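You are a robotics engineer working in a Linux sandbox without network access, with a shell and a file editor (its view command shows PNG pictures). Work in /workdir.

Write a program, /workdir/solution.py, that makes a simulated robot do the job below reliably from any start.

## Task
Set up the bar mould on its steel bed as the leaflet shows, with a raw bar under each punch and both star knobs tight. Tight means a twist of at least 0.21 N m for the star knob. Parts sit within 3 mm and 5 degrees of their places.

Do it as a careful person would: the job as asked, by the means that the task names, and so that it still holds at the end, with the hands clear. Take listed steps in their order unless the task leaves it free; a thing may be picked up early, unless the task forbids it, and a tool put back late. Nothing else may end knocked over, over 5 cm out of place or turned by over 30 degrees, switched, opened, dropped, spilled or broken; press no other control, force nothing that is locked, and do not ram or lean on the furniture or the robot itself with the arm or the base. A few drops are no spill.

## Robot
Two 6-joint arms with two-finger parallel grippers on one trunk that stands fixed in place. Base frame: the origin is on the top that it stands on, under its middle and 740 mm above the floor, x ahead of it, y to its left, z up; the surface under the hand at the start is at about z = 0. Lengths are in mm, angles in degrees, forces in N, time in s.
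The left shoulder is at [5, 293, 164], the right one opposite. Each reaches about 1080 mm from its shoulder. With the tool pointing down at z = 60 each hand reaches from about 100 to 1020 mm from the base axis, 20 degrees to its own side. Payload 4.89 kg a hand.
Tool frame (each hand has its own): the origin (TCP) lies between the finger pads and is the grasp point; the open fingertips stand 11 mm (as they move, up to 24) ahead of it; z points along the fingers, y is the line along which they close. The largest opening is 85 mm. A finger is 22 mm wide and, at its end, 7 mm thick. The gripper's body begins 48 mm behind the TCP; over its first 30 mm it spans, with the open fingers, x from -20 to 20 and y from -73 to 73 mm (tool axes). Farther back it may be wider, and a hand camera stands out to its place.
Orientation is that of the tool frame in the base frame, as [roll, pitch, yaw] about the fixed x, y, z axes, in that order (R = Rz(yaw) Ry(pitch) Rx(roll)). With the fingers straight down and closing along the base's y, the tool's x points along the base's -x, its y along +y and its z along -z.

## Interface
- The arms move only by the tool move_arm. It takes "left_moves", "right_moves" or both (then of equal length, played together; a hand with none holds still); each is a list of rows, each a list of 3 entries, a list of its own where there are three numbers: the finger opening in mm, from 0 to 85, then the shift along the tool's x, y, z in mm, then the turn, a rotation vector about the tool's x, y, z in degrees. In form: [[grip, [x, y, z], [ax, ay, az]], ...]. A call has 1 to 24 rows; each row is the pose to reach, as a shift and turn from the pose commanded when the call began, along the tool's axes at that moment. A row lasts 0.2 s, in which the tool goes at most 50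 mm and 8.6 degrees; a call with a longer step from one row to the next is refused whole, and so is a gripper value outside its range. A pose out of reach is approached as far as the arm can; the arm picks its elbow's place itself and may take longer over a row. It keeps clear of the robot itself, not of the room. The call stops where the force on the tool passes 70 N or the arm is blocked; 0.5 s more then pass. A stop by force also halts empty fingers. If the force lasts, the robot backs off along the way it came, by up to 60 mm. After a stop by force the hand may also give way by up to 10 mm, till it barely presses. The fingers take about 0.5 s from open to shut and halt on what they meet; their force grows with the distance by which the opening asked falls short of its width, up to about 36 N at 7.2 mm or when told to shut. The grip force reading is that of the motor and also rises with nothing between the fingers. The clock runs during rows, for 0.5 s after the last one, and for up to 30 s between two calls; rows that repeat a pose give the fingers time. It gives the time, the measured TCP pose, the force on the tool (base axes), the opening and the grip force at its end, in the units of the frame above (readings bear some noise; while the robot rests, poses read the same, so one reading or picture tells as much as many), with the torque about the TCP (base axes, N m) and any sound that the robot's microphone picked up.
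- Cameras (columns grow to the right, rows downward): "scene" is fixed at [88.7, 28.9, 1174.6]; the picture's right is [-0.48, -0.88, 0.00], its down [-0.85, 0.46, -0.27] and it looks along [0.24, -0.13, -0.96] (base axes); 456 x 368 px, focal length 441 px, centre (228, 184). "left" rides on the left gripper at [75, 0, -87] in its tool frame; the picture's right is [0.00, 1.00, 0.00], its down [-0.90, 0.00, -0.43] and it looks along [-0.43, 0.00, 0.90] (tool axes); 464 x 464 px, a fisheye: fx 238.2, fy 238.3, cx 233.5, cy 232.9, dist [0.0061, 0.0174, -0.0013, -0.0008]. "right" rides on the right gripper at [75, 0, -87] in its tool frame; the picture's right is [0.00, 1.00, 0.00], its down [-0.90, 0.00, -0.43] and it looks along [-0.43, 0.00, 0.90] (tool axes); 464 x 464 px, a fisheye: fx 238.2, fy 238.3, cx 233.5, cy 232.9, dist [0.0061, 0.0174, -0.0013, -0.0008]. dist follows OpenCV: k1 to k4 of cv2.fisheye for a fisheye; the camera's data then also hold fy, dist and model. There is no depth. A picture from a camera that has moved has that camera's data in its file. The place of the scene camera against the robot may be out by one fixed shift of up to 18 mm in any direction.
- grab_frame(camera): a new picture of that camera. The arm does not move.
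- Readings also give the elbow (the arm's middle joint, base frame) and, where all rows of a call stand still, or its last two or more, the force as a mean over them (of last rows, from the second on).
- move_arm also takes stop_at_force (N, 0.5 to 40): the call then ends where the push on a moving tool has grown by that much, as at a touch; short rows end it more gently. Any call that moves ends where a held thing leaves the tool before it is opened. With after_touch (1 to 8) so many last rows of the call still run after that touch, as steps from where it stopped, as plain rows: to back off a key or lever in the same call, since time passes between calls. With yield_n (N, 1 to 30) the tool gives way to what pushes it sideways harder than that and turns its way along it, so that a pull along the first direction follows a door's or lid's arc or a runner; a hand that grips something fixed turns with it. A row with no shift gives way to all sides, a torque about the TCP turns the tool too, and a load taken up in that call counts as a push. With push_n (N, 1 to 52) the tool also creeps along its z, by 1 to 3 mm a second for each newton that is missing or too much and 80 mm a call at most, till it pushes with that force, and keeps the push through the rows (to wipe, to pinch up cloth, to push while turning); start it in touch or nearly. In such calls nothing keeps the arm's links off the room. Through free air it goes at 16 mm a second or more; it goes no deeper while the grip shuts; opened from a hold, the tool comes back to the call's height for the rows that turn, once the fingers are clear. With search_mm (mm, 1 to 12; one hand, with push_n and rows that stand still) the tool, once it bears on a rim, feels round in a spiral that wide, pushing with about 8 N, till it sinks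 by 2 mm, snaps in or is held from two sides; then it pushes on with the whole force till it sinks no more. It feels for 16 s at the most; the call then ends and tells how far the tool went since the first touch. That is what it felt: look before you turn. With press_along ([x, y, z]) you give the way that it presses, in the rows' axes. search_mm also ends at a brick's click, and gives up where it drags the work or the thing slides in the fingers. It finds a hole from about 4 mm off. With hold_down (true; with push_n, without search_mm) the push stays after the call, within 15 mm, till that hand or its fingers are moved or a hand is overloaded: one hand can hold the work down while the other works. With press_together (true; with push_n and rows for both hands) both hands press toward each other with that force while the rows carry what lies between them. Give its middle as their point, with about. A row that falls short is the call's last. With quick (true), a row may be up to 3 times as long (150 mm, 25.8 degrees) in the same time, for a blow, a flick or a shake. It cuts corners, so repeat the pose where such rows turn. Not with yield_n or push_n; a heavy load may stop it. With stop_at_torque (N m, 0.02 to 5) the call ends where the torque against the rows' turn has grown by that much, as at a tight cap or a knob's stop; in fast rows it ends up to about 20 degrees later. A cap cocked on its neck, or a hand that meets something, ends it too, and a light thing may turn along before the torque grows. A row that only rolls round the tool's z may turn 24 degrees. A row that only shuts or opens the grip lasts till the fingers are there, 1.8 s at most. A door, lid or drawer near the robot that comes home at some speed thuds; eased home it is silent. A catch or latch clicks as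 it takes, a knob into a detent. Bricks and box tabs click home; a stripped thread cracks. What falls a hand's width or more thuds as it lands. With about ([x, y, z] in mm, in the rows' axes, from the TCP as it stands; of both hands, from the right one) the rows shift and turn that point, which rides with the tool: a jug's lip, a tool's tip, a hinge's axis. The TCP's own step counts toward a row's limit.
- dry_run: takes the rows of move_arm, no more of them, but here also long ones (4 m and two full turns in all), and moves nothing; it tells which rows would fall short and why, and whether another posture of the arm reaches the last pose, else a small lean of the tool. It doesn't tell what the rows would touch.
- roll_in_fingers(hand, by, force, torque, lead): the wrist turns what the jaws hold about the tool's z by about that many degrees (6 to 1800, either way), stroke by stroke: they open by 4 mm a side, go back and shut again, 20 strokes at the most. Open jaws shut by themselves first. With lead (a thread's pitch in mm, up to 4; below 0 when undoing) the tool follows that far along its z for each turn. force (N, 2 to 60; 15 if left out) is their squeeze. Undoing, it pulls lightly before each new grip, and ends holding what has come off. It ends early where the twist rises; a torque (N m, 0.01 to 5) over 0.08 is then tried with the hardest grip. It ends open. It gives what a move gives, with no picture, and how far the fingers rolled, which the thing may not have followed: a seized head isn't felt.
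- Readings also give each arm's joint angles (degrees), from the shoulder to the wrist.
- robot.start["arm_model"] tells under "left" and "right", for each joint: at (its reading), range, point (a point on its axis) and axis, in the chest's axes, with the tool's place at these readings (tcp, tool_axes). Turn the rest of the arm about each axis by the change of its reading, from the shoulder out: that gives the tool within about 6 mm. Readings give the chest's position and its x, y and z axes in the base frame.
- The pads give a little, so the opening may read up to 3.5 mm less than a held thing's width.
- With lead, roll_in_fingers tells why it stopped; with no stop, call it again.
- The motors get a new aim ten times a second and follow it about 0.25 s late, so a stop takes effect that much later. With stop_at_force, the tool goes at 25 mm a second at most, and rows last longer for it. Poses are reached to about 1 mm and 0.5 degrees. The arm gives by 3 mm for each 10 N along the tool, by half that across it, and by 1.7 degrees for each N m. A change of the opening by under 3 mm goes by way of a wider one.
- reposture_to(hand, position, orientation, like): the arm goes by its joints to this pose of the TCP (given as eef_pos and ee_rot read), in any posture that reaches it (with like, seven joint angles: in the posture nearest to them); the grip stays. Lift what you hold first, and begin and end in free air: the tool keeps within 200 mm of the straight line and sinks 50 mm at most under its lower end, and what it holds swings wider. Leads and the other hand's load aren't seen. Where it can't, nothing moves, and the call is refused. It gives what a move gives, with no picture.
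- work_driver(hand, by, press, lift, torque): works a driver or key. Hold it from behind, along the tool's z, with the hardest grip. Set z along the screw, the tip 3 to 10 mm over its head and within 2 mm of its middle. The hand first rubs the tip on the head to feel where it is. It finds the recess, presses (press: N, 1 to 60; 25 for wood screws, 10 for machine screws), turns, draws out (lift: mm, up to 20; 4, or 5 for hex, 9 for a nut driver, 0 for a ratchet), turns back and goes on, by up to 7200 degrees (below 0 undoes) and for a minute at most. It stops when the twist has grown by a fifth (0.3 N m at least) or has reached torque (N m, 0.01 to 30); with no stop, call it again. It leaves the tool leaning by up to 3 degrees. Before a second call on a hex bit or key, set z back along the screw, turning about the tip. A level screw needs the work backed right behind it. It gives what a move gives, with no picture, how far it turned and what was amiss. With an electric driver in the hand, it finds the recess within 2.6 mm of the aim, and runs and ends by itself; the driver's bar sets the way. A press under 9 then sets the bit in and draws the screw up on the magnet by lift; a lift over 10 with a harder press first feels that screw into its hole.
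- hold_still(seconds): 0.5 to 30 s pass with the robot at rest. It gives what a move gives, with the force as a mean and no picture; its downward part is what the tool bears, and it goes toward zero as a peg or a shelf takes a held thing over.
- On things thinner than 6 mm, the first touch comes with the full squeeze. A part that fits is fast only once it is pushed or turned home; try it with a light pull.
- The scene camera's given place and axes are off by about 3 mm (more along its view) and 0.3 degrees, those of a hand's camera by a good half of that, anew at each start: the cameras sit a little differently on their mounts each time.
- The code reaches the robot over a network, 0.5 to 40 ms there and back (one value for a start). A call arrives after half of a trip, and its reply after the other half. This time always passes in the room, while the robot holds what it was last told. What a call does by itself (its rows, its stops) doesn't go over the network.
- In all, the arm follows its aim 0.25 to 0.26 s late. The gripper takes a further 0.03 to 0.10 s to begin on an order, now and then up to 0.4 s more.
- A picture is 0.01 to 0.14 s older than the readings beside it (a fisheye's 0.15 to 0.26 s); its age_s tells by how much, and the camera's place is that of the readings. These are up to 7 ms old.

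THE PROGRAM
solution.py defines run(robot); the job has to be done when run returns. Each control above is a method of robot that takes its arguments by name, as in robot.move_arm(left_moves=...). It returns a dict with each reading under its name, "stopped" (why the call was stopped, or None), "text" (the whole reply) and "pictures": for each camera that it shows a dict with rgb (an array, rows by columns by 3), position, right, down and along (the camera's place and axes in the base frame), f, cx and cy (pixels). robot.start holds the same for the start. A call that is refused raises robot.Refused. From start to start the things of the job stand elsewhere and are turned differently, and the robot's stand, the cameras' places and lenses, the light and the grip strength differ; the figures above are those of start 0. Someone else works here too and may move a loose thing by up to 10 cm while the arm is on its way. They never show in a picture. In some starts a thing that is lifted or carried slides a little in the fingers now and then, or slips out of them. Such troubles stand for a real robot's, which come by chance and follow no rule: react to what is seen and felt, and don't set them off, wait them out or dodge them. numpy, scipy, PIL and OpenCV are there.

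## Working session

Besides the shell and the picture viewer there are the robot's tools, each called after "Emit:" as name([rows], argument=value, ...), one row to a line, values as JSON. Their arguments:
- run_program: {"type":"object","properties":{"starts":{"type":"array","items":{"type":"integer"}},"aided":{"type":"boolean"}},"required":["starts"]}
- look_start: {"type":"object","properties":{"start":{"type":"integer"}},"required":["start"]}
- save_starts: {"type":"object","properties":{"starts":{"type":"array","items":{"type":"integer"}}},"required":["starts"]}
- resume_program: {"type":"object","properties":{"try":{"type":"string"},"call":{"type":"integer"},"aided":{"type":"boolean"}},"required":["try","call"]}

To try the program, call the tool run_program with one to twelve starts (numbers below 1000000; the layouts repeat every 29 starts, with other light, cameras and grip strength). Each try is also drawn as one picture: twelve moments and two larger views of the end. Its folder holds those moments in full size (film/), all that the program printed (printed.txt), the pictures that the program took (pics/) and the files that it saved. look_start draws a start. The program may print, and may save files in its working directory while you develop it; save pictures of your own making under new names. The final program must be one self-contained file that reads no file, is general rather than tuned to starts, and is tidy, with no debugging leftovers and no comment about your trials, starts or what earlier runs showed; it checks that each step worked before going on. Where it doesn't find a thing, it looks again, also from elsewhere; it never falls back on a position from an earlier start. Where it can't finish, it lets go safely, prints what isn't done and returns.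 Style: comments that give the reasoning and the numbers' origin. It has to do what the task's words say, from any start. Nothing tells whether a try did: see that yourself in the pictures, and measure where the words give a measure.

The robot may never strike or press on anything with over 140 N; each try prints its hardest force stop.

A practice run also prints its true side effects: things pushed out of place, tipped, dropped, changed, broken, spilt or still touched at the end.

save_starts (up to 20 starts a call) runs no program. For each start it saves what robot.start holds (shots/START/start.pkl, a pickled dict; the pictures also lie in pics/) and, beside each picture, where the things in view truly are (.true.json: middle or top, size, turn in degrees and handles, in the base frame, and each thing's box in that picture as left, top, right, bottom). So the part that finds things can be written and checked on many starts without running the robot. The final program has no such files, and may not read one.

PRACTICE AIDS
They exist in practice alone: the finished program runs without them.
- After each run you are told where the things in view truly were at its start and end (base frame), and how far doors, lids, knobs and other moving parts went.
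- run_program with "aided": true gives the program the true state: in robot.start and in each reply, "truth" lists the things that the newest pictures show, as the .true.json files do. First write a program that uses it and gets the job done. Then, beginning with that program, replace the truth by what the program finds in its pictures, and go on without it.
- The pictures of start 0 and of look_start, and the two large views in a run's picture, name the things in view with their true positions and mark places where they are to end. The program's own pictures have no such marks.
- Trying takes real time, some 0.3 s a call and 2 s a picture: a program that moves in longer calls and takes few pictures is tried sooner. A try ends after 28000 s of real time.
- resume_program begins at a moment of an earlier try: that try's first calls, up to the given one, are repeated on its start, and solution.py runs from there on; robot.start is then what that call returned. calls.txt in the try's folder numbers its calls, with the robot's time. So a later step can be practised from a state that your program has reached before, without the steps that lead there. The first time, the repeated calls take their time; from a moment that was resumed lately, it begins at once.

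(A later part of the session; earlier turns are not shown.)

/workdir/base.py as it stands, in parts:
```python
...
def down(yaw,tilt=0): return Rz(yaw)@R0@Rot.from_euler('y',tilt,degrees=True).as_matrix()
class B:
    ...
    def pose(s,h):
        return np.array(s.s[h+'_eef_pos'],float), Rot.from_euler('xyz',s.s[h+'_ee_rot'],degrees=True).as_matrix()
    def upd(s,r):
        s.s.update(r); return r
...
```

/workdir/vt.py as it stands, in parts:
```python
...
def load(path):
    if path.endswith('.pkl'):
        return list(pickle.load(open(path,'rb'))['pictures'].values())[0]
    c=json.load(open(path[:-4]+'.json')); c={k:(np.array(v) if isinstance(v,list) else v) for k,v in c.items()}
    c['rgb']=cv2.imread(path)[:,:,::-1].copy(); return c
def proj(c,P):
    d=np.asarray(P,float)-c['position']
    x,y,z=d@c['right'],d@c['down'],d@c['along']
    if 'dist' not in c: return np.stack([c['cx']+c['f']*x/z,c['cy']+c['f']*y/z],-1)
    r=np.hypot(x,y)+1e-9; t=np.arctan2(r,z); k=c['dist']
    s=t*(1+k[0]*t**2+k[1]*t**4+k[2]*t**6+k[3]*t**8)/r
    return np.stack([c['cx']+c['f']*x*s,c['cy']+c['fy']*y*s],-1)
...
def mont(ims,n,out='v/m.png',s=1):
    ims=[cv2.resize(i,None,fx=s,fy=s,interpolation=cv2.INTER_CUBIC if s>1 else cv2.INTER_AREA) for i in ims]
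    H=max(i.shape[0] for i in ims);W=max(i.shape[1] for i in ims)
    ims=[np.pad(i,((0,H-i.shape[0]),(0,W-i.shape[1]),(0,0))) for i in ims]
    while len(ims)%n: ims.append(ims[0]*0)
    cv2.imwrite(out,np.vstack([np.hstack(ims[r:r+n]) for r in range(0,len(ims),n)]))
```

View /workdir/v/m.png

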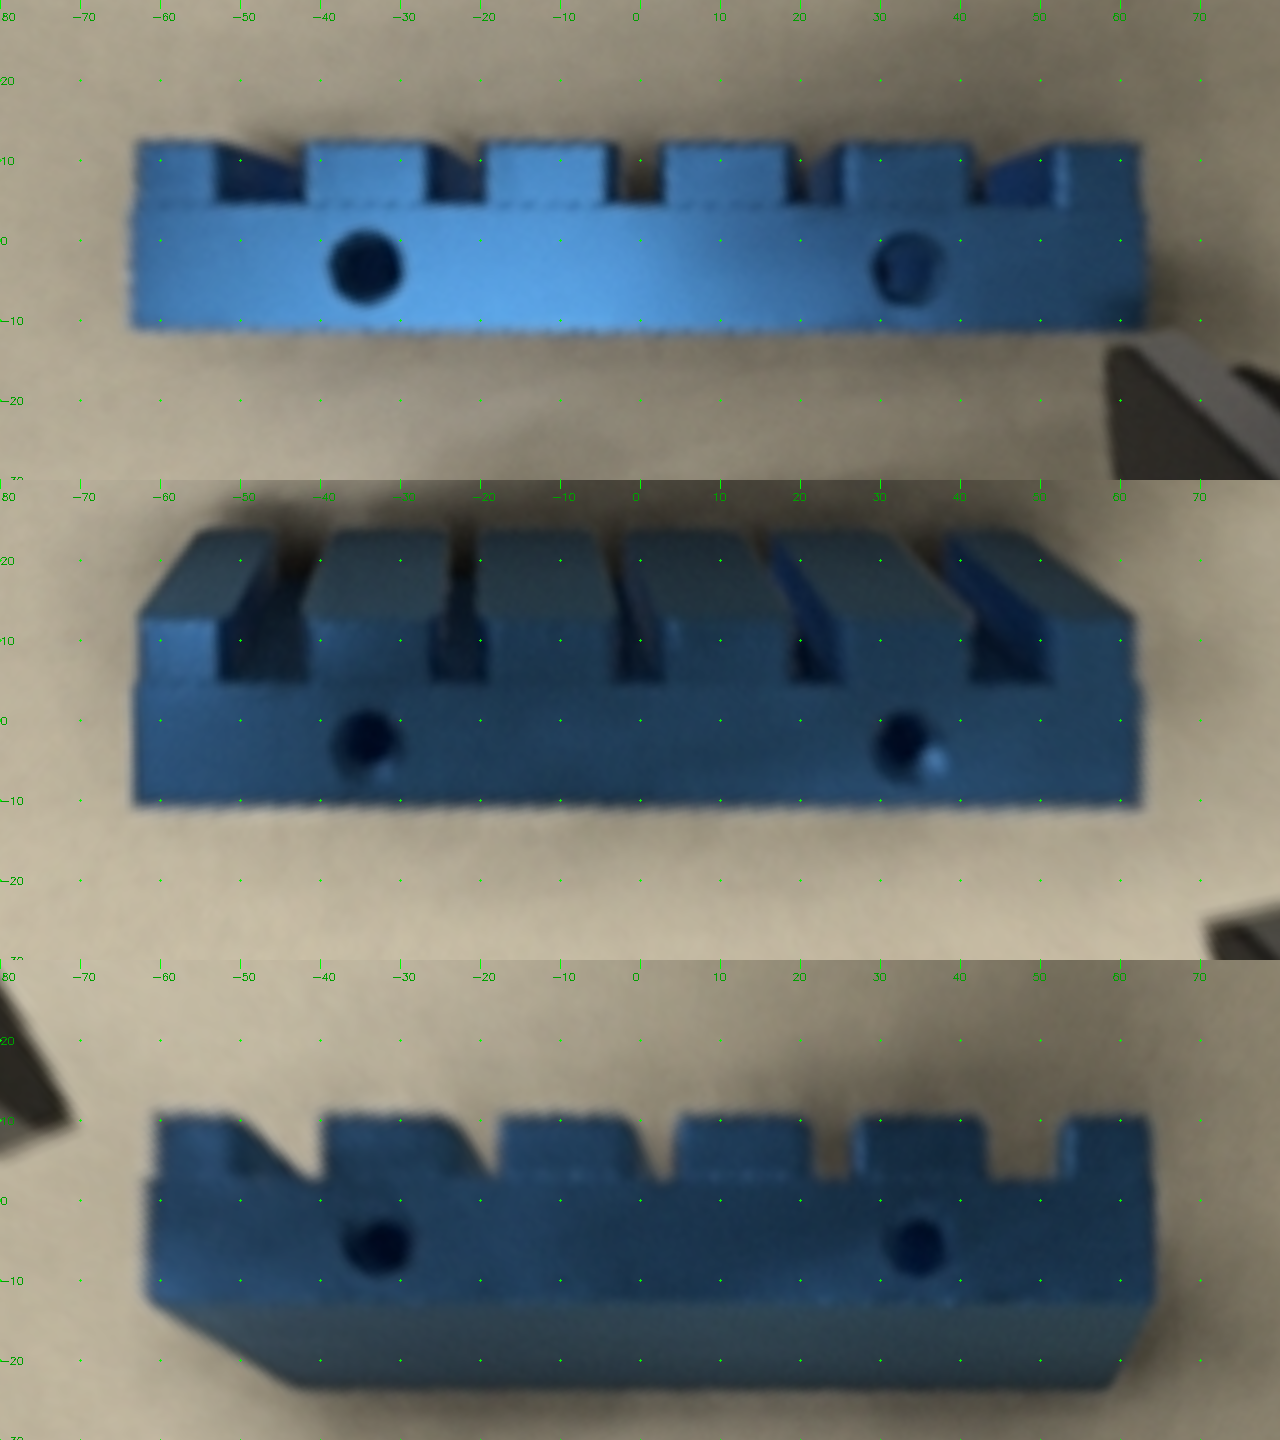

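View /workdir/v/m2.png

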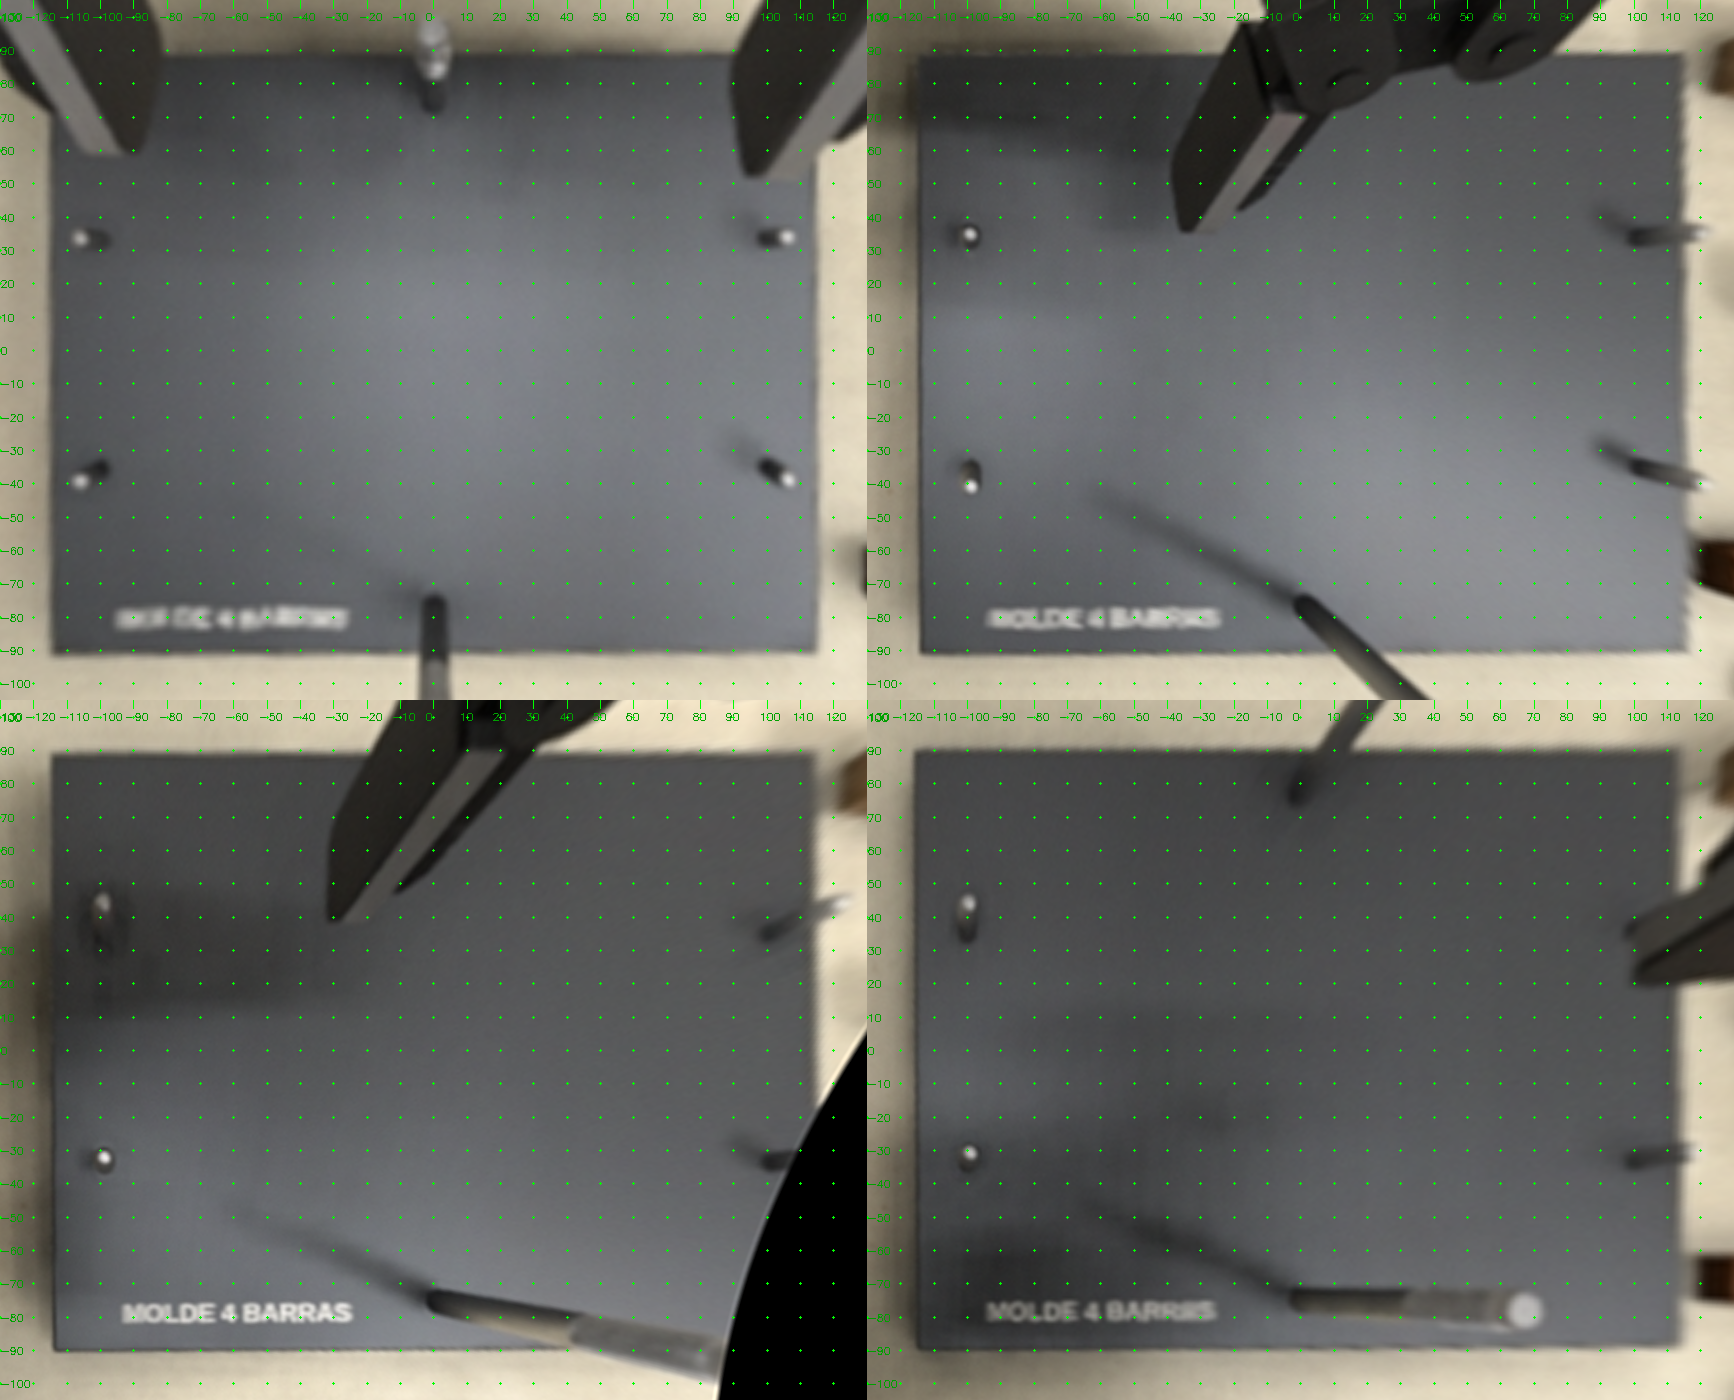

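```bash
cd /workdir; python3 -c "
import pickle,numpy as np
from scipy.spatial.transform import Rotation as Rot
np.set_printoptions(precision=3,suppress=True,linewidth=200)
for i in range(8):
  d=pickle.load(open(f'shots/{i}/start.pkl','rb'))
  for h in ('left','right'):
    c=d['pictures'][h];R=Rot.from_euler('xyz',d[h+'_ee_rot'],degrees=True).as_matrix()
    print(i,h,R.T@(c['position']-d[h+'_eef_pos']),R.T@c['along'],R.T@c['right'],c['f'],c['fy'],c['cx'],c['cy'],c['dist'],c['rgb'].shape)
"
cat > ex.py <<'E'
def run(robot):
    np.set_printoptions(precision=2,suppress=True,linewidth=200)
    b=B(robot)
    h='left'
    # track commanded pose
    pc,Rc=b.pose(h)
    def mv(p,R,extra=0):
        nonlocal pc,Rc
        d=Rc.T@(np.array(p,float)-pc); rv=Rot.from_matrix(Rc.T@R).as_rotvec(degrees=True)
        n=max(1,int(np.ceil(max(np.linalg.norm(d)/45,np.linalg.norm(rv)/8.3))))
        rows=[[85,(d*k/n).tolist(),(rv*k/n).tolist()] for k in range(1,n+1)]
        r=b.upd(robot.move_arm(left_moves=rows+rows[-1:]*extra)); pc,Rc=np.array(p,float),R
        rep('mv')
    def rep(t):
        p,R=b.pose(h); print(t,pc,p-pc,Rot.from_matrix(R@Rc.T).as_rotvec(degrees=True),b.s['left_force'],b.s['left_moment'],b.s['clock'])
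    for p,y in (([400,0,200],0),([400,0,130],-90),([300,200,130],-90),([400,0,130],60),([400,0,130],-90)):
        mv(p,down(y))
        b.upd(robot.hold_still(seconds=0.5)); rep('hold')
        mv(p,down(y))
        for d in ([0.3,0,0],[0.6,0,0],[0.6,0.3,0],[0,0,0],[0,0,-5],[0,0,-25]):
            mv(np.array(p)+d,down(y))
    mv([350,200,250],down(0))
    for tgt,y in (([42,278,30],90),([42,278,30],-90),([113,47,30],-60),([113,47,30],120),([20,0,30],0),([150,300,30],0),([150,300,30],-90),([150,300,30],90),([400,0,30],170)):
        d=Rc.T@(np.array([tgt[0],tgt[1],200],float)-pc); rv=Rot.from_matrix(Rc.T@down(y)).as_rotvec(degrees=True)
        r=robot.dry_run(left_moves=[[40,d.tolist(),rv.tolist()],[40,(Rc.T@(np.array(tgt,float)-pc)).tolist(),rv.tolist()]])
        print(tgt,y,{k:v for k,v in r.items() if k not in('truth',)})
E
cat base.py ex.py > solution.py
```

```text
0 left [ 75.1  -0.2 -87.2] [-0.43  -0.     0.903] [0.001 1.    0.001] 238.2 238.3 233.5 232.9 [ 0.006  0.017 -0.001 -0.001] (464, 464, 3)
0 right [ 74.8   1.  -86.1] [-0.43   0.     0.903] [0.001 1.    0.   ] 238.2 238.3 233.5 232.9 [ 0.006  0.017 -0.001 -0.001] (464, 464, 3)
1 left [ 74.9  -0.3 -87.1] [-0.429 -0.002  0.903] [-0.     1.     0.002] 238.2 238.3 233.5 232.9 [ 0.006  0.017 -0.001 -0.001] (464, 464, 3)
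1 right [ 74.7  -0.3 -86. ] [-0.429 -0.002  0.903] [-0.     1.     0.002] 238.2 238.3 233.5 232.9 [ 0.006  0.017 -0.001 -0.001] (464, 464, 3)
2 left [ 75.4  -0.1 -87.4] [-0.429  0.     0.903] [-0.     1.    -0.001] 238.2 238.3 233.5 232.9 [ 0.006  0.017 -0.001 -0.001] (464, 464, 3)
2 right [ 75.1  -0.7 -86.6] [-0.428  0.     0.903] [-0.001  1.    -0.001] 238.2 238.3 233.5 232.9 [ 0.006  0.017 -0.001 -0.001] (464, 464, 3)
3 left [ 75.1  -0.2 -87.3] [-0.431  0.     0.902] [-0.  1. -0.] 238.2 238.3 233.5 232.9 [ 0.006  0.017 -0.001 -0.001] (464, 464, 3)
3 right [ 74.4   0.4 -86.5] [-0.431  0.     0.902] [-0.001  1.    -0.001] 238.2 238.3 233.5 232.9 [ 0.006  0.017 -0.001 -0.001] (464, 464, 3)
4 left [ 75.4  -0.1 -87.2] [-0.429 -0.001  0.903] [0.    1.    0.001] 238.2 238.3 233.5 232.9 [ 0.006  0.017 -0.001 -0.001] (464, 464, 3)
4 right [ 75.2  -0.6 -86.6] [-0.43   0.     0.903] [-0.  1. -0.] 238.2 238.3 233.5 232.9 [ 0.006  0.017 -0.001 -0.001] (464, 464, 3)
5 left [ 74.9  -0.  -87. ] [-0.429 -0.001  0.903] [-0.001  1.     0.   ] 238.2 238.3 233.5 232.9 [ 0.006  0.017 -0.001 -0.001] (464, 464, 3)
5 right [ 74.749   0.398 -86.533] [-0.428 -0.     0.904] [-0.001  1.    -0.   ] 238.2 238.3 233.5 232.9 [ 0.006  0.017 -0.001 -0.001] (464, 464, 3)
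6 left [ 75.4   0.2 -87.3] [-0.429 -0.     0.903] [0.001 1.    0.001] 238.2 238.3 233.5 232.9 [ 0.006  0.017 -0.001 -0.001] (464, 464, 3)
6 right [ 75.4  -0.3 -86.2] [-0.429 -0.     0.903] [0.001 1.    0.   ] 238.2 238.3 233.5 232.9 [ 0.006  0.017 -0.001 -0.001] (464, 464, 3)
7 left [ 75.2   0.1 -87.2] [-0.43   0.001  0.903] [-0.     1.    -0.001] 238.2 238.3 233.5 232.9 [ 0.006  0.017 -0.001 -0.001] (464, 464, 3)
7 right [ 74.8  -0.1 -86.5] [-0.43   0.     0.903] [-0.     1.    -0.001] 238.2 238.3 233.5 232.9 [ 0.006  0.017 -0.001 -0.001] (464, 464, 3)
```

Emit:
run_program(starts=[0])

```text
start 0: the program ran to its end; ended at 47 s after 55 calls; force stops 0; side effects: none; picture: runs/006_start0/film.png
truly, at the start (base frame, mm): steel mould bed middle [419.0, -41.0, 41.0], turned -88.0 degrees; slotted end block middle [113.0, 47.0, 15.0], turned 30.0 degrees; slotted end block middle [225.0, 243.0, 15.0], turned -15.0 degrees; brass divider middle [384.0, 241.0, 23.0], turned -94.0 degrees; brass divider middle [422.0, 238.0, 23.0], turned -94.0 degrees; brass divider middle [460.0, 236.0, 23.0], turned -94.0 degrees; thick side wall middle [498.0, 233.0, 23.0], turned -94.0 degrees; thick side wall middle [536.0, 231.0, 23.0], turned -94.0 degrees; raw paste bar middle [142.0, -272.0, 6.0], turned -31.0 degrees; wooden punch middle [402.0, -298.0, 16.0], turned -89.0 degrees; raw paste bar middle [253.0, -312.0, 6.0], turned 88.0 degrees; wooden punch middle [436.0, -284.0, 16.0], turned -90.0 degrees; raw paste bar middle [310.0, -279.0, 6.0], turned 87.0 degrees; wooden punch middle [505.0, -259.0, 16.0], turned -97.0 degrees; raw paste bar middle [357.0, -258.0, 6.0], turned 91.0 degrees; wooden punch middle [674.0, -352.0, 16.0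], turned 42.0 degrees
truly, at the end (base frame, mm): steel mould bed middle [419.0, -41.0, 41.0], turned -88.0 degrees; slotted end block middle [113.0, 47.0, 15.0], turned 30.0 degrees; slotted end block middle [225.0, 243.0, 15.0], turned -15.0 degrees; brass divider middle [384.0, 241.0, 23.0], turned -94.0 degrees; brass divider middle [422.0, 238.0, 23.0], turned -94.0 degrees; brass divider middle [460.0, 236.0, 23.0], turned -94.0 degrees; thick side wall middle [498.0, 233.0, 23.0], turned -94.0 degrees; thick side wall middle [536.0, 231.0, 23.0], turned -94.0 degrees; raw paste bar middle [142.0, -272.0, 6.0], turned -31.0 degrees; wooden punch middle [402.0, -298.0, 16.0], turned -89.0 degrees; raw paste bar middle [253.0, -312.0, 6.0], turned 88.0 degrees; wooden punch middle [436.0, -284.0, 16.0], turned -90.0 degrees; raw paste bar middle [310.0, -279.0, 6.0], turned 87.0 degrees; wooden punch middle [505.0, -259.0, 16.0], turned -97.0 degrees; raw paste bar middle [357.0, -258.0, 6.0], turned 91.0 degrees; wooden punch middle [674.0, -352.0, 16.0], turned 42.0 degrees
ctures': {}}
[20, 0, 30] 0 {'stopped': None, 'text': "left hand would fall short: row 1, 2 (row 1: the arm would meet the robot's body; short by 49.0 mm and 0.0 degrees; no clear posture reaches the last pose from here)", 'left hand would fall short': "row 1, 2 (row 1: the arm would meet the robot's body; short by 49.0 mm and 0.0 degrees; no clear posture reaches the last pose from here)", 'pictures': {}}
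[150, 300, 30] 0 {'stopped': None, 'text': "left hand would fall short: row 1, 2 (row 1: the arm would meet the robot's body; short by 15.0 mm and 0.0 degrees; no clear posture reaches the last pose from here; it does with the tool turned by [21.0, 21.0, 0.0] degrees about the base axes)", 'left hand would fall short': "row 1, 2 (row 1: the arm would meet the robot's body; short by 15.0 mm and 0.0 degrees; no clear posture reaches the last pose from here; it does with the tool turned by [21.0, 21.0, 0.0] degrees about the base axes)", 'pictures': {}}
[150, 300, 30] -90 {'stopped': None, 'text': "left hand would fall short: row 1, 2 (row 1: the arm would meet the robot's body; short by 43.0 mm and 17.0 degrees; no clear posture reaches the last pose from here; it does with the tool turned by [21.0, 21.0, 0.0] degrees about the base axes)", 'left hand would fall short': "row 1, 2 (row 1: the arm would meet the robot's body; short by 43.0 mm and 17.0 degrees; no clear posture reaches the last pose from here; it does with the tool turned by [21.0, 21.0, 0.0] degrees about the base axes)", 'pictures': {}}
[150, 300, 30] 90 {'stopped': None, 'text': "left hand would fall short: row 1, 2 (row 1: the arm would meet the robot's body; short by 43.0 mm and 17.0 degrees; no clear posture reaches the last pose from here; it does with the tool turned by [21.0, 21.0, 0.0] degrees about the base axes)", 'left hand would fall short': "row 1, 2 (row 1: the arm would meet the robot's body; short by 43.0 mm and 17.0 degrees; no clear posture reaches the last pose from here; it does with the tool turned by [21.0, 21.0, 0.0] degrees about the base axes)", 'pictures': {}}
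[400, 0, 30] 170 {'stopped': None, 'text': 'left hand would fall short: row 1, 2 (row 1: joint 6 at its end (1 is at the shoulder); short by 36.0 mm and 29.0 degrees; another posture of the arm reaches the last pose)', 'left hand would fall short': 'row 1, 2 (row 1: joint 6 at its end (1 is at the shoulder); short by 36.0 mm and 29.0 degrees; another posture of the arm reaches the last pose)', 'pictures': {}}
```

```bash
cd /workdir; cut -c1-260 runs/006_start0/printed.txt | head -50
```

```text
mv [400.   0. 200.] [ 0.1 -0.5  0.5] [ 0.2 -0.  -0. ] [0.3, -0.3, 0.8] [-0.03, 0.02, 0.01] 1.6
hold [400.   0. 200.] [ 0.1 -0.4  0.5] [-0.  0. -0.] [-0.8, -0.5, -0.3] [-0.01, 0.03, 0.0] 2.6
mv [400.   0. 200.] [ 0.1 -0.4  0.5] [-0.  0. -0.] [-0.1, -0.4, 0.4] [0.0, -0.05, 0.03] 3.3
mv [400.3   0.  200. ] [-0.2 -0.4  0.5] [-0.  0. -0.] [0.4, 0.4, 0.0] [0.03, 0.0, 0.0] 4.0
mv [400.6   0.  200. ] [-0.5 -0.4  0.5] [-0.  0. -0.] [0.8, 0.5, 0.7] [-0.02, -0.02, -0.04] 4.7
mv [400.6   0.3 200. ] [0.2 0.4 0.2] [-0.  0. -0.] [0.2, 0.1, 0.4] [0.01, 0.0, 0.01] 5.4
mv [400.   0. 200.] [ 0.3 -0.5  0.3] [-0.  0. -0.] [-0.8, 0.4, 1.5] [0.01, -0.01, -0.03] 6.2
mv [400.   0. 195.] [ 0.2 -0.3 -0.2] [-0.  0. -0.] [0.5, 0.2, 0.1] [-0.01, -0.02, -0.03] 6.9
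mv [400.   0. 175.] [-0.7 -0.1 -0.4] [-0.  0. -0.] [0.9, 0.6, 0.5] [0.0, 0.0, 0.02] 7.6
mv [400.   0. 130.] [-0.1  0.2  0.1] [ 0.1 -0.  -0.2] [-0.5, -0.2, 0.5] [0.01, -0.01, 0.03] 10.3
hold [400.   0. 130.] [-0.1  0.1  0.1] [ 0.1 -0.  -0.1] [0.6, 0.6, 0.1] [-0.01, 0.0, 0.0] 11.3
mv [400.   0. 130.] [-0.1  0.1  0.1] [ 0.1 -0.  -0.1] [-0.3, -0.2, 0.9] [0.01, 0.01, -0.04] 12.1
mv [400.3   0.  130. ] [-0.4  0.1  0.1] [ 0.1 -0.  -0.1] [-0.8, -0.6, 0.2] [0.0, -0.02, 0.0] 12.8
mv [400.6   0.  130. ] [-0.7  0.1  0.1] [ 0.1 -0.  -0.1] [-1.0, 0.8, -0.2] [0.0, 0.0, 0.02] 13.5
mv [400.6   0.3 130. ] [-0.7 -0.2  0.1] [ 0.1 -0.  -0.1] [-0.8, -0.2, 0.4] [0.03, 0.02, 0.02] 14.2
mv [400.   0. 130.] [-0.1  0.1  0.1] [ 0.1 -0.  -0.1] [-0.5, -0.5, 0.2] [0.01, 0.01, -0.01] 14.9
mv [400.   0. 125.] [0.1 0.2 0.3] [ 0.1 -0.  -0. ] [0.5, 0.3, -0.5] [0.01, -0.01, 0.01] 15.6
mv [400.   0. 105.] [-0.9 -0.1 -0.5] [ 0.1 -0.  -0.1] [0.5, 0.0, 0.4] [0.03, 0.01, -0.01] 16.4
mv [300. 200. 130.] [ 0.8  0.3 -0.9] [-0.3 -0.2 -0.1] [-0.5, 0.0, 0.3] [-0.01, 0.02, -0.02] 17.9
hold [300. 200. 130.] [ 0.4  0.3 -1.1] [ 0.1 -0.  -0.1] [-0.9, -0.8, -0.3] [-0.01, 0.0, -0.02] 18.9
mv [300. 200. 130.] [ 0.4  0.3 -1.1] [ 0.1 -0.  -0.1] [1.0, -1.0, -0.3] [0.0, 0.02, 0.0] 19.6
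mv [300.3 200.  130. ] [ 0.1  0.3 -1.1] [ 0.1 -0.  -0.1] [-0.1, -0.1, 0.4] [0.02, 0.04, 0.03] 20.3
mv [300.6 200.  130. ] [-0.5  0.3  0. ] [ 0.1 -0.  -0.1] [0.0, 0.2, -0.1] [-0.03, -0.01, 0.02] 21.1
mv [300.6 200.3 130. ] [-0.5  0.  -0.1] [ 0.1 -0.  -0. ] [0.8, 0.4, 0.7] [-0.03, -0.03, 0.01] 21.8
mv [300. 200. 130.] [0.1 0.3 0. ] [ 0.1 -0.  -0. ] [0.4, 0.0, -0.3] [0.03, 0.01, -0.01] 22.5
mv [300. 200. 125.] [ 0.1  0.2 -0.3] [ 0.1 -0.  -0. ] [0.0, -0.4, 0.7] [0.01, 0.0, 0.01] 23.2
mv [300. 200. 105.] [ 0.1 -0.6 -0.3] [ 0.1  0.1 -0.1] [0.3, -0.8, 0.2] [-0.04, -0.02, 0.0] 23.9
mv [400.   0. 130.] [-0.1 -0.6 -0.3] [ 0.24  0.21 -0.1 ] [0.2, -0.3, 0.3] [-0.02, 0.02, 0.0] 28.3
hold [400.   0. 130.] [-0.1 -0.4 -0.1] [ 0.1   0.17 -0.2 ] [-0.1, -0.8, 0.1] [-0.01, 0.01, 0.01] 29.3
mv [400.   0. 130.] [-0.1 -0.4 -0.1] [ 0.1   0.17 -0.2 ] [-0.2, -0.3, 0.9] [0.02, 0.01, -0.02] 30.0
mv [400.3   0.  130. ] [-0.4 -0.4 -0.1] [ 0.1   0.17 -0.2 ] [-0.5, 0.3, -0.5] [0.01, 0.02, -0.02] 30.7
mv [400.6   0.  130. ] [-0.7 -0.4 -0.1] [ 0.1   0.17 -0.2 ] [-0.4, 0.3, 0.0] [0.0, 0.01, 0.03] 31.4
mv [400.6   0.3 130. ] [-0.4  0.1 -0.2] [ 0.1   0.17 -0.2 ] [0.1, -0.3, 0.0] [0.0, -0.01, 0.01] 32.2
mv [400.   0. 130.] [-0.3 -0.5 -0.1] [ 0.1   0.17 -0.3 ] [-0.1, -0.2, -0.3] [0.0, -0.01, -0.01] 32.9
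mv [400.   0. 125.] [0.2 0.2 0.1] [ 0.1   0.17 -0.2 ] [0.1, -0.2, -0.7] [-0.01, 0.01, 0.01] 33.6
mv [400.   0. 105.] [ 0.2  0.  -0.2] [ 0.1   0.17 -0.2 ] [-0.1, 0.3, 0.0] [0.02, 0.01, 0.01] 34.3
mv [400.   0. 130.] [-0.5 -0.1  0.3] [-0.2  0.1  0.1] [0.3, -0.4, 0.3] [0.0, 0.0, 0.01] 38.6
hold [400.   0. 130.] [-0.5 -0.1  0.2] [-0.2  0.1  0.2] [-0.3, -0.1, 0.1] [-0.03, -0.02, 0.0] 39.6
mv [400.   0. 130.] [-0.5  0.   0.2] [-0.2  0.1  0.3] [0.6, 0.0, -0.1] [-0.01, -0.03, -0.05] 40.4
mv [400.3   0.  130. ] [-0.1 -0.1  0.1] [-0.2  0.1  0.3] [-0.1, 0.2, 0.4] [-0.02, 0.01, -0.02] 41.1
mv [400.6   0.  130. ] [-0.4 -0.1  0.1] [-0.2  0.1  0.3] [0.0, -0.6, -0.4] [0.0, -0.03, -0.02] 41.8
mv [400.6   0.3 130. ] [-0.4 -0.4  0.1] [-0.2  0.1  0.3] [0.9, 0.5, -1.1] [-0.03, 0.03, 0.01] 42.5
mv [400.   0. 130.] [ 0.2 -0.1  0.1] [-0.2  0.1  0.3] [0.3, 0.0, 0.2] [0.01, -0.01, -0.01] 43.2
mv [400.   0. 125.] [ 0.4 -0.1  0.1] [-0.2  0.1  0.3] [0.6, 0.4, -0.3] [-0.01, 0.0, -0.01] 44.0
mv [400.   0. 105.] [-0.2  0.3  0. ] [-0.2  0.1  0.3] [-0.3, 0.0, 0.4] [0.02, -0.01, -0.03] 44.7
mv [350. 200. 250.] [-0.2 -0.1  0. ] [-0.3 -0.2 -0. ] [-0.8, 0.5, -0.1] [-0.03, 0.01, -0.01] 47.4
[42, 278, 30] 90 {'stopped': None, 'text': "left hand would fall short: row 1, 2 (row 1: the arm would meet the robot's body; short by 104.0 mm and 29.0 degrees; no clear posture reaches the last pose from here; it does with the tool turned by [0.0, -30.0, 0.0
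[42, 278, 30] -90 {'stopped': None, 'text': "left hand would fall short: row 1, 2 (row 1: the arm would meet the robot's body; short by 93.0 mm and 26.0 degrees; no clear posture reaches the last pose from here; it does with the tool turned by [30.0, 0.0, 0.0]
[113, 47, 30] -60 {'stopped': None, 'text': 'every row is in reach', 'every row is in reach': '', 'pictures': {}}
[113, 47, 30] 120 {'stopped': None, 'text': 'left hand would fall short: row 1, 2 (row 1: joint 6 at its end (1 is at the shoulder); short by 10.0 mm and 4.0 degrees; another posture of the arm reaches the last pose)', 'left hand would fall short': 'row 1, 2 (
```

```bash
cd /workdir; cat >> vt.py <<'E'
def ray(c,u,v):
    x=(u-c['cx'])/c['f']; y=(v-c['cy'])/c.get('fy',c['f'])
    if 'dist' in c:
        r=np.hypot(x,y); t=r; k=c['dist']
        for _ in range(20): t=r/(1+k[0]*t**2+k[1]*t**4+k[2]*t**6+k[3]*t**8)
        x,y=x/r*np.tan(t),y/r*np.tan(t)
    d=c['along']+x*c['right']+y*c['down']; return d/np.linalg.norm(d)
def tri(obs):
    A=np.zeros((3,3));b=np.zeros(3)
    for c,u,v in obs:
        d=ray(c,u,v);M=np.eye(3)-np.outer(d,d);A+=M;b+=M@c['position']
    p=np.linalg.solve(A,b); return np.round(p,1),[np.round(proj(c,p)-(u,v),1) for c,u,v in obs]
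E
python3 -c "
from vt import *
L=lambda k:load(f'runs/004_start0/a{k}.pkl')
F=lambda k,u,v:(L(k),463-u,463-v)
S=load('shots/0/pics/000_scene.png')
print(tri([F(1,389,151),F(5,427,137),F(8,318,110),(S,213,8)]))
print(tri([F(1,365,388),F(5,388,413),F(8,297,428),F(10,313,308)]))
print(tri([F(1,57,386),F(5,43,405),F(2,131,424),F(4,106,309)]))
ims=[cv2.imread(f'shots/{i}/pics/000_scene.png') for i in (1,2,6,7)]
mont(ims,2,s=2)
ims=[cv2.imread(f'shots/{i}/pics/000_scene.png') for i in range(13,29)]
mont(ims,4,'v/m2.png')
"
```

```text
(array([ 726.6, -273.6,  260.1]), [array([-1.1, -1.7]), array([2. , 5.5]), array([-2.1, -3.2]), array([-0.3,  0.5])])
(array([ 562.5, -266.1,    3.2]), [array([-0.3,  3.1]), array([-2.5,  2.5]), array([ 2.8, -3.1]), array([ 0.9, -4.9])])
(array([556.6, 151.2,   8.6]), [array([-7.7,  6.4]), array([6. , 2.7]), array([ 0.4, -9.8]), array([ 2.3, -2.9])])
```

View /workdir/v/m.png

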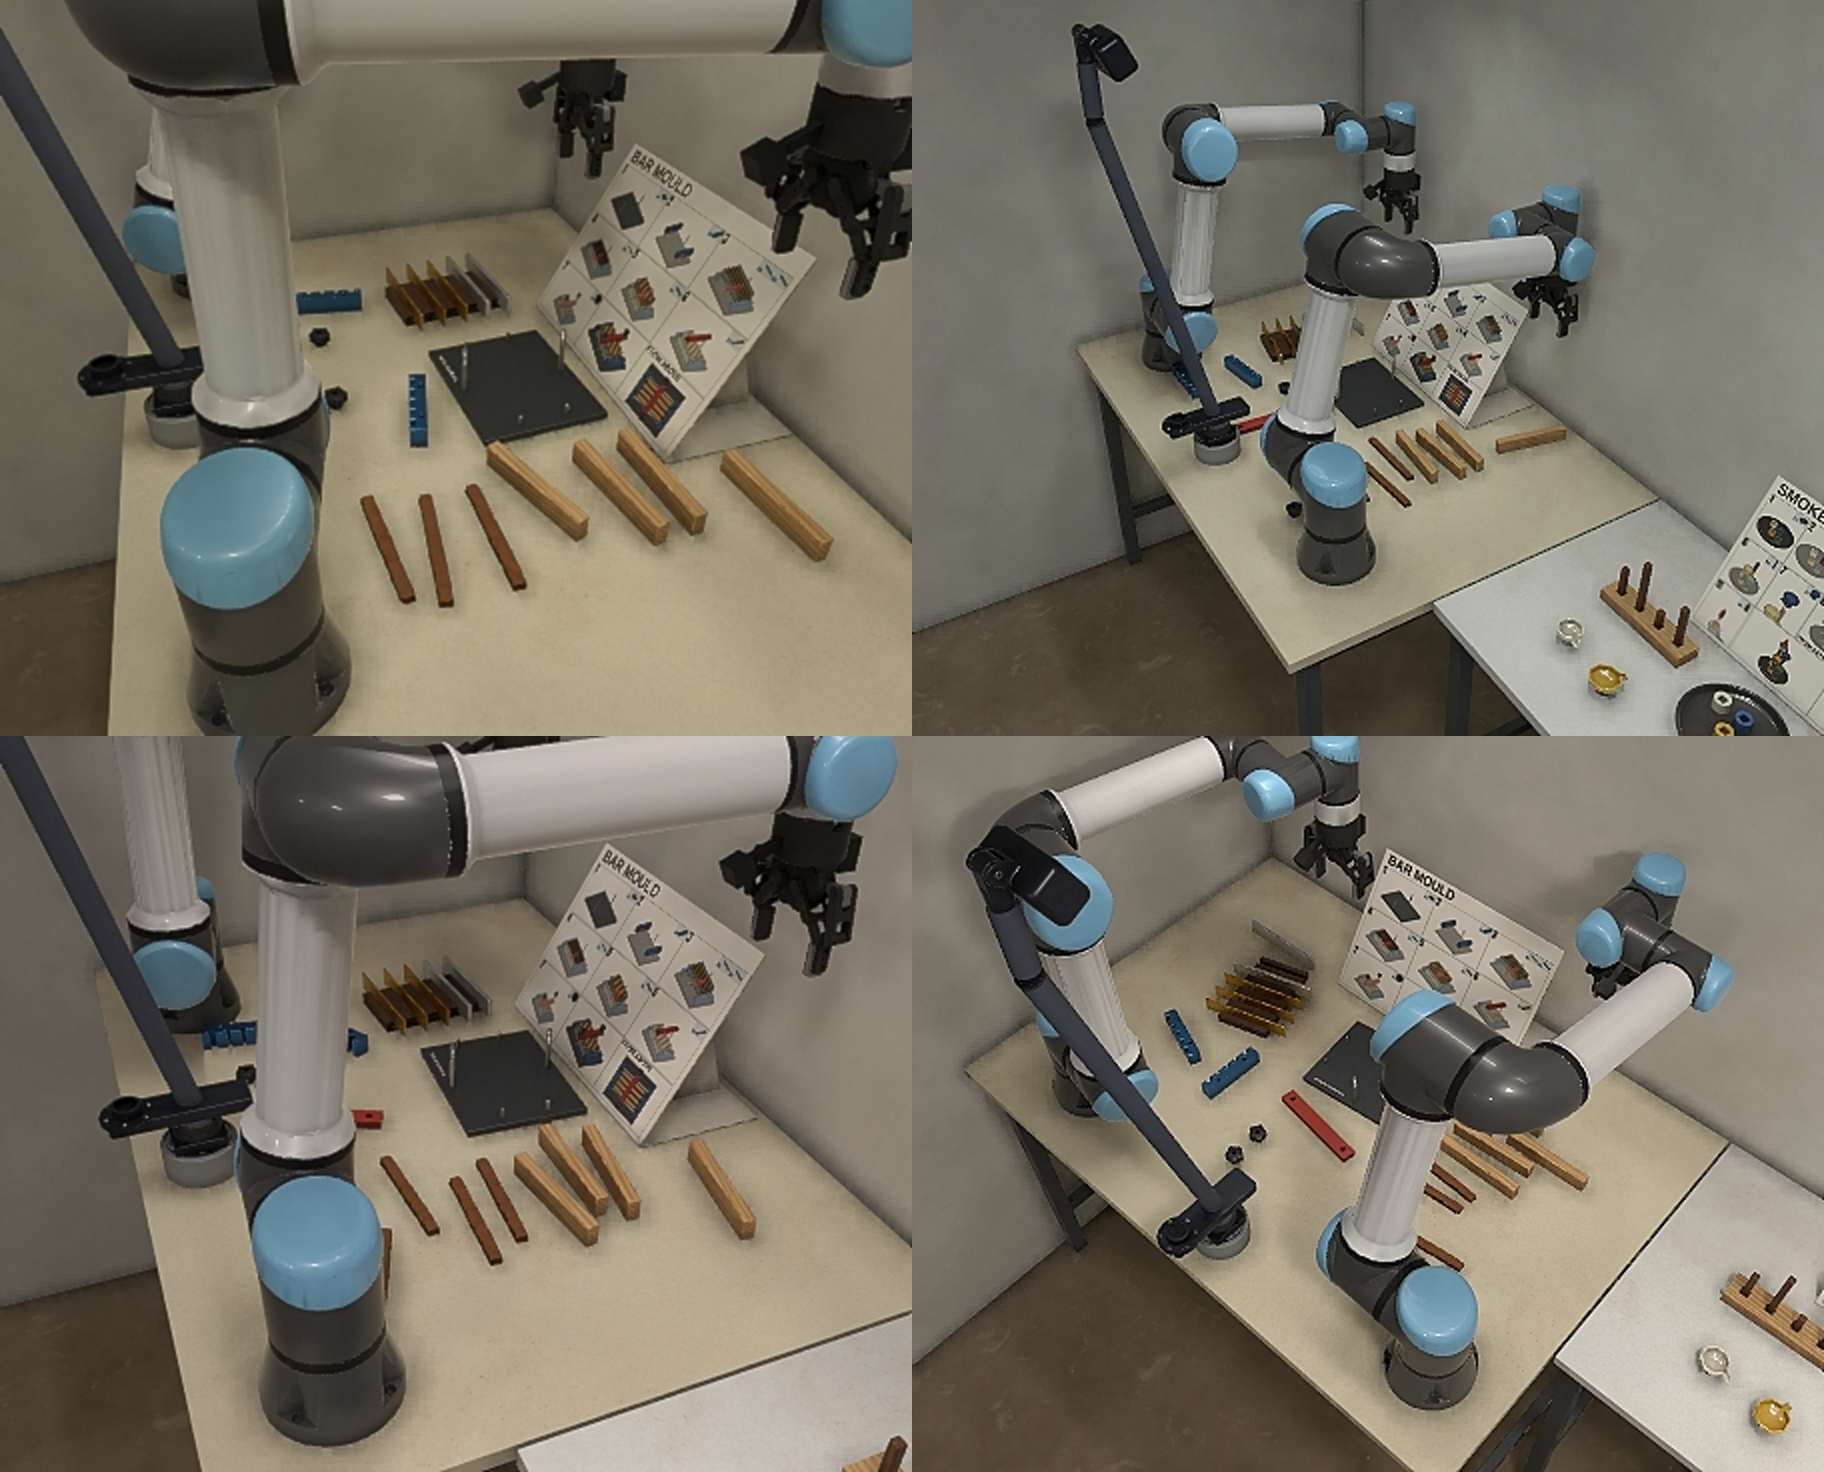

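View /workdir/v/m2.png

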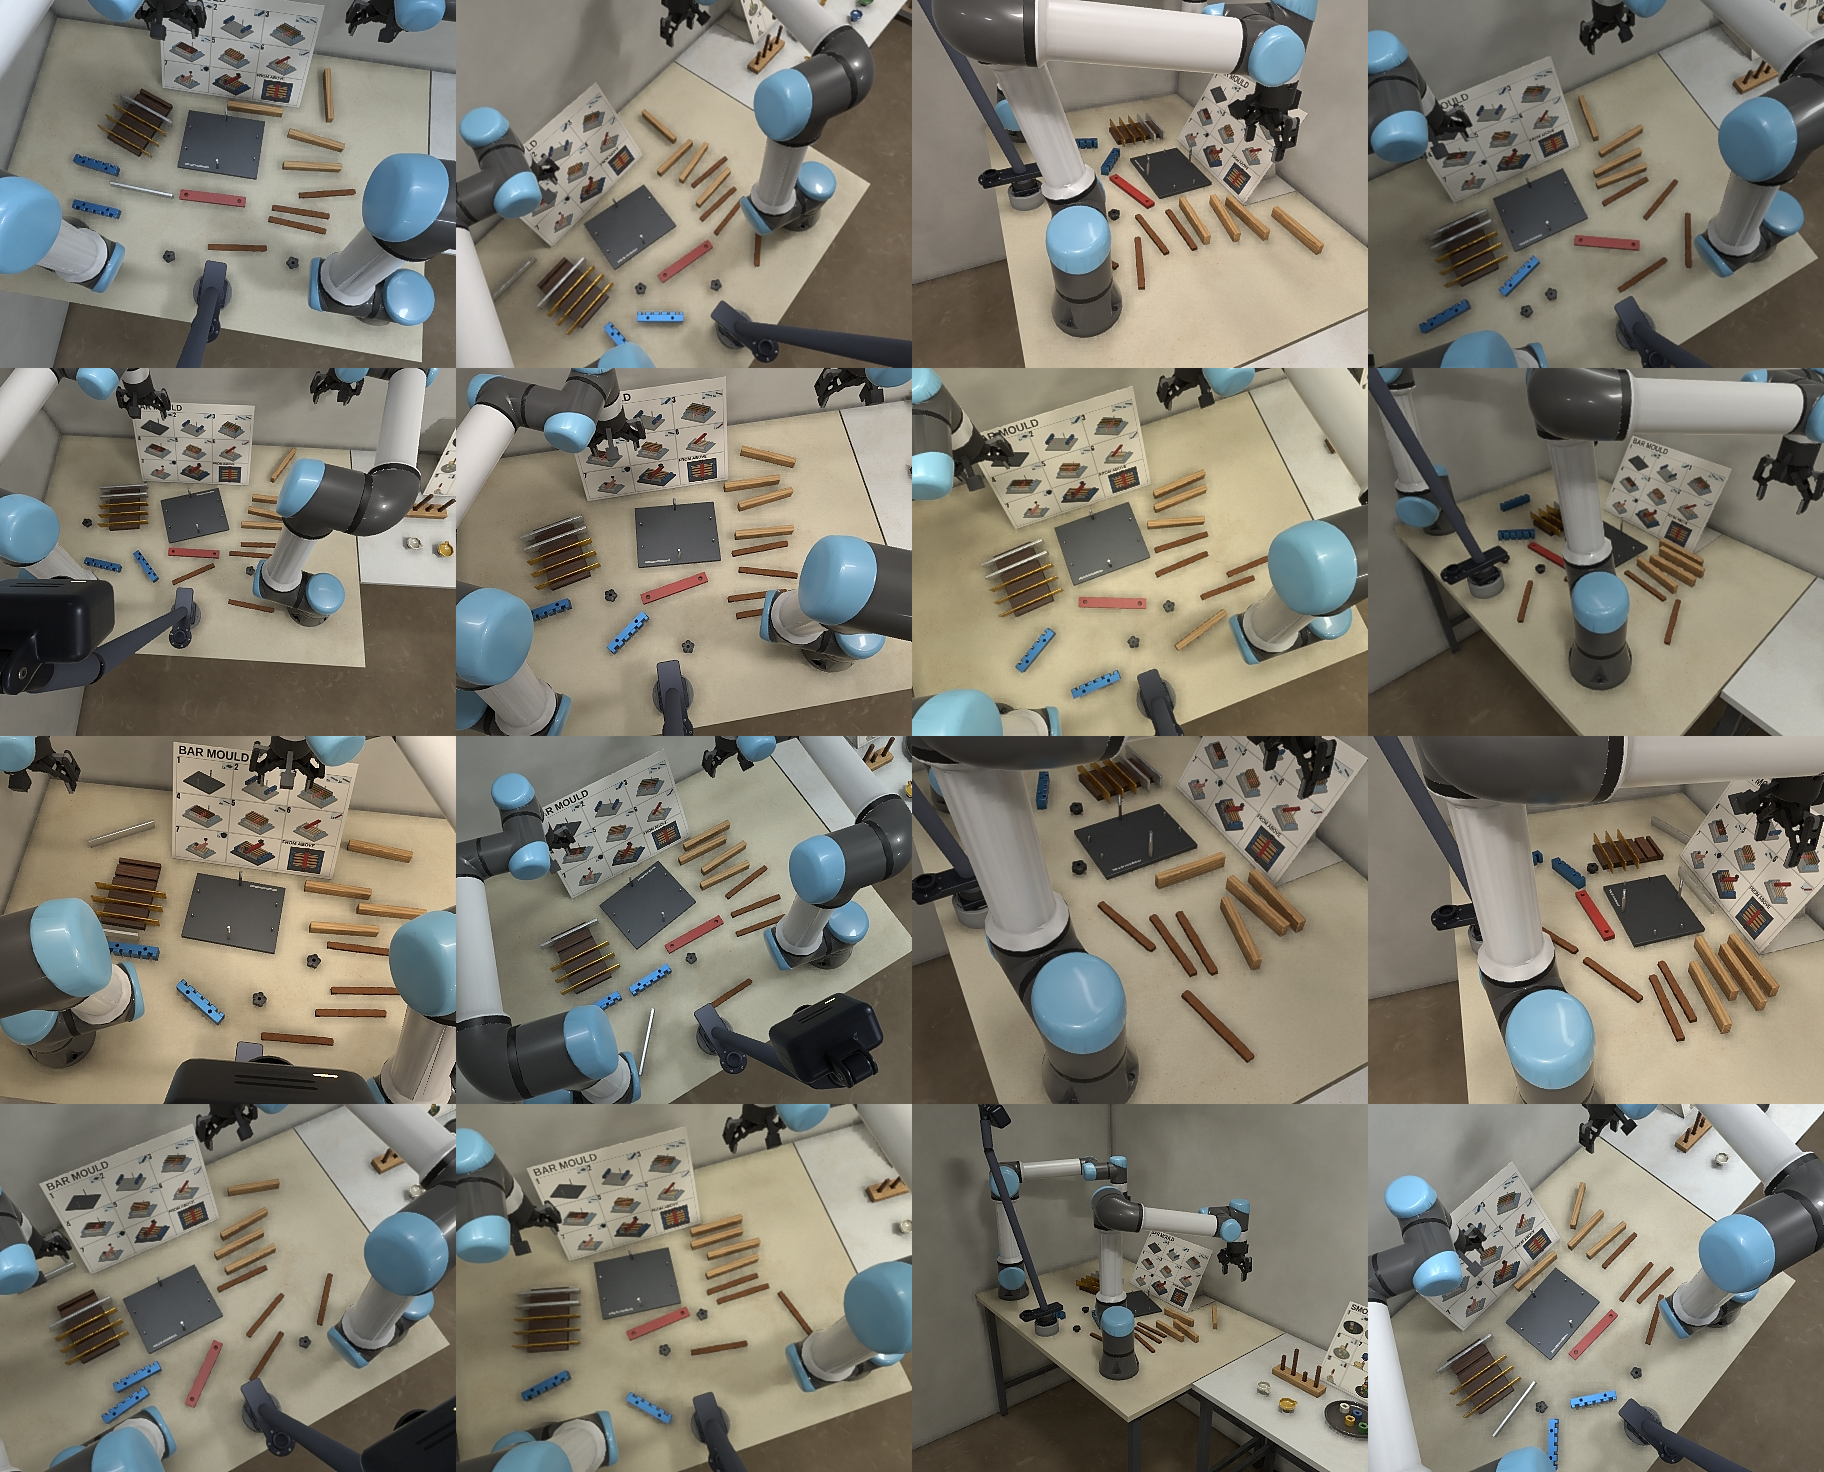

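```bash
cd /workdir; python3 -c "
from vt import *
def onz(c,u,v,z=0):
    r=ray(c,u,v); return np.round(c['position']+r*(z-c['position'][2])/r[2])
S=load('shots/0/pics/000_scene.png')
for p in [(0,940),(65,1104),(965,5),(1285,452),(690,135),(880,1080),(712,945),(765,922)]: print(p,onz(S,p[0]/3,p[1]/3))
S7=load('shots/7/pics/000_scene.png')
for p in [(1272,858),(967,1072),(1728,1143),(1340,990)]: print(7,p,onz(S7,(p[0]-912)/2,(p[1]-736)/2))
S2=load('shots/2/pics/000_scene.png');S6=load('shots/6/pics/000_scene.png');S1=load('shots/1/pics/000_scene.png')
print('bracket front',tri([(S,738/3,932/3),(S7,(1246-912)/2,(1177-736)/2),(S2,(1243-912)/2,401/2)]))
print('pole foot',tri([(S7,(1213-912)/2,(1205-736)/2),(S2,(1211-912)/2,413/2),(S6,187/2,(1098-736)/2),(S1,170/2,358/2)]))
print('pole knee',tri([(S7,(1028-912)/2,(982-736)/2),(S2,(1094-912)/2,120/2)]))
print('head',tri([(S7,(1050-912)/2,(885-736)/2),(S2,(1115-912)/2,52/2)]))
print('bed6',onz(S6,640/2,(1144-736)/2),onz(S6,515/2,(1003-736)/2),onz(S6,525/2,(898-736)/2))
print('bed1',onz(S1,668/2,456/2),onz(S1,537/2,303/2),onz(S1,555/2,208/2))
"
```

```text
(0, 940) [358. 545.   0.]
(65, 1104) [210. 544.   0.]
(965, 5) [ 767. -672.    0.]
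(1285, 452) [ 200. -676.    0.]
(690, 135) [ 768. -345.    0.]
(880, 1080) [-94. -57.   0.]
(712, 945) [66. 14.  0.]
(765, 922) [ 61. -35.   0.]
7 (1272, 858) [755. 646.   0.]
7 (967, 1072) [-90. 639.   0.]
7 (1728, 1143) [ 755. -551.    0.]
7 (1340, 990) [556. 246.  -0.]
bracket front (array([ 66.2,  -4.5, 112.8]), [array([-0.7,  1. ]), array([1.5, 0.3]), array([-0.5, -0.2])])
pole foot (array([ -6.2,   3.7, 110.6]), [array([ 0.5, -0.9]), array([-0.8, -1.8]), array([2.2, 0.5]), array([-2.4,  3.3])])
pole knee (array([-164.8,   -5.2,  772.9]), [array([ 1.7, -1.2]), array([-1.2,  0.4])])
head (array([-117.6,  -25.2,  885.5]), [array([ 1.2, -0.9]), array([-0.8,  0.3])])
bed6 [ 567. -164.    0.] [568. 266.   0.] [769. 667.   0.]
bed1 [ 596. -241.    0.] [590. 187.   0.] [791. 565.   0.]
```

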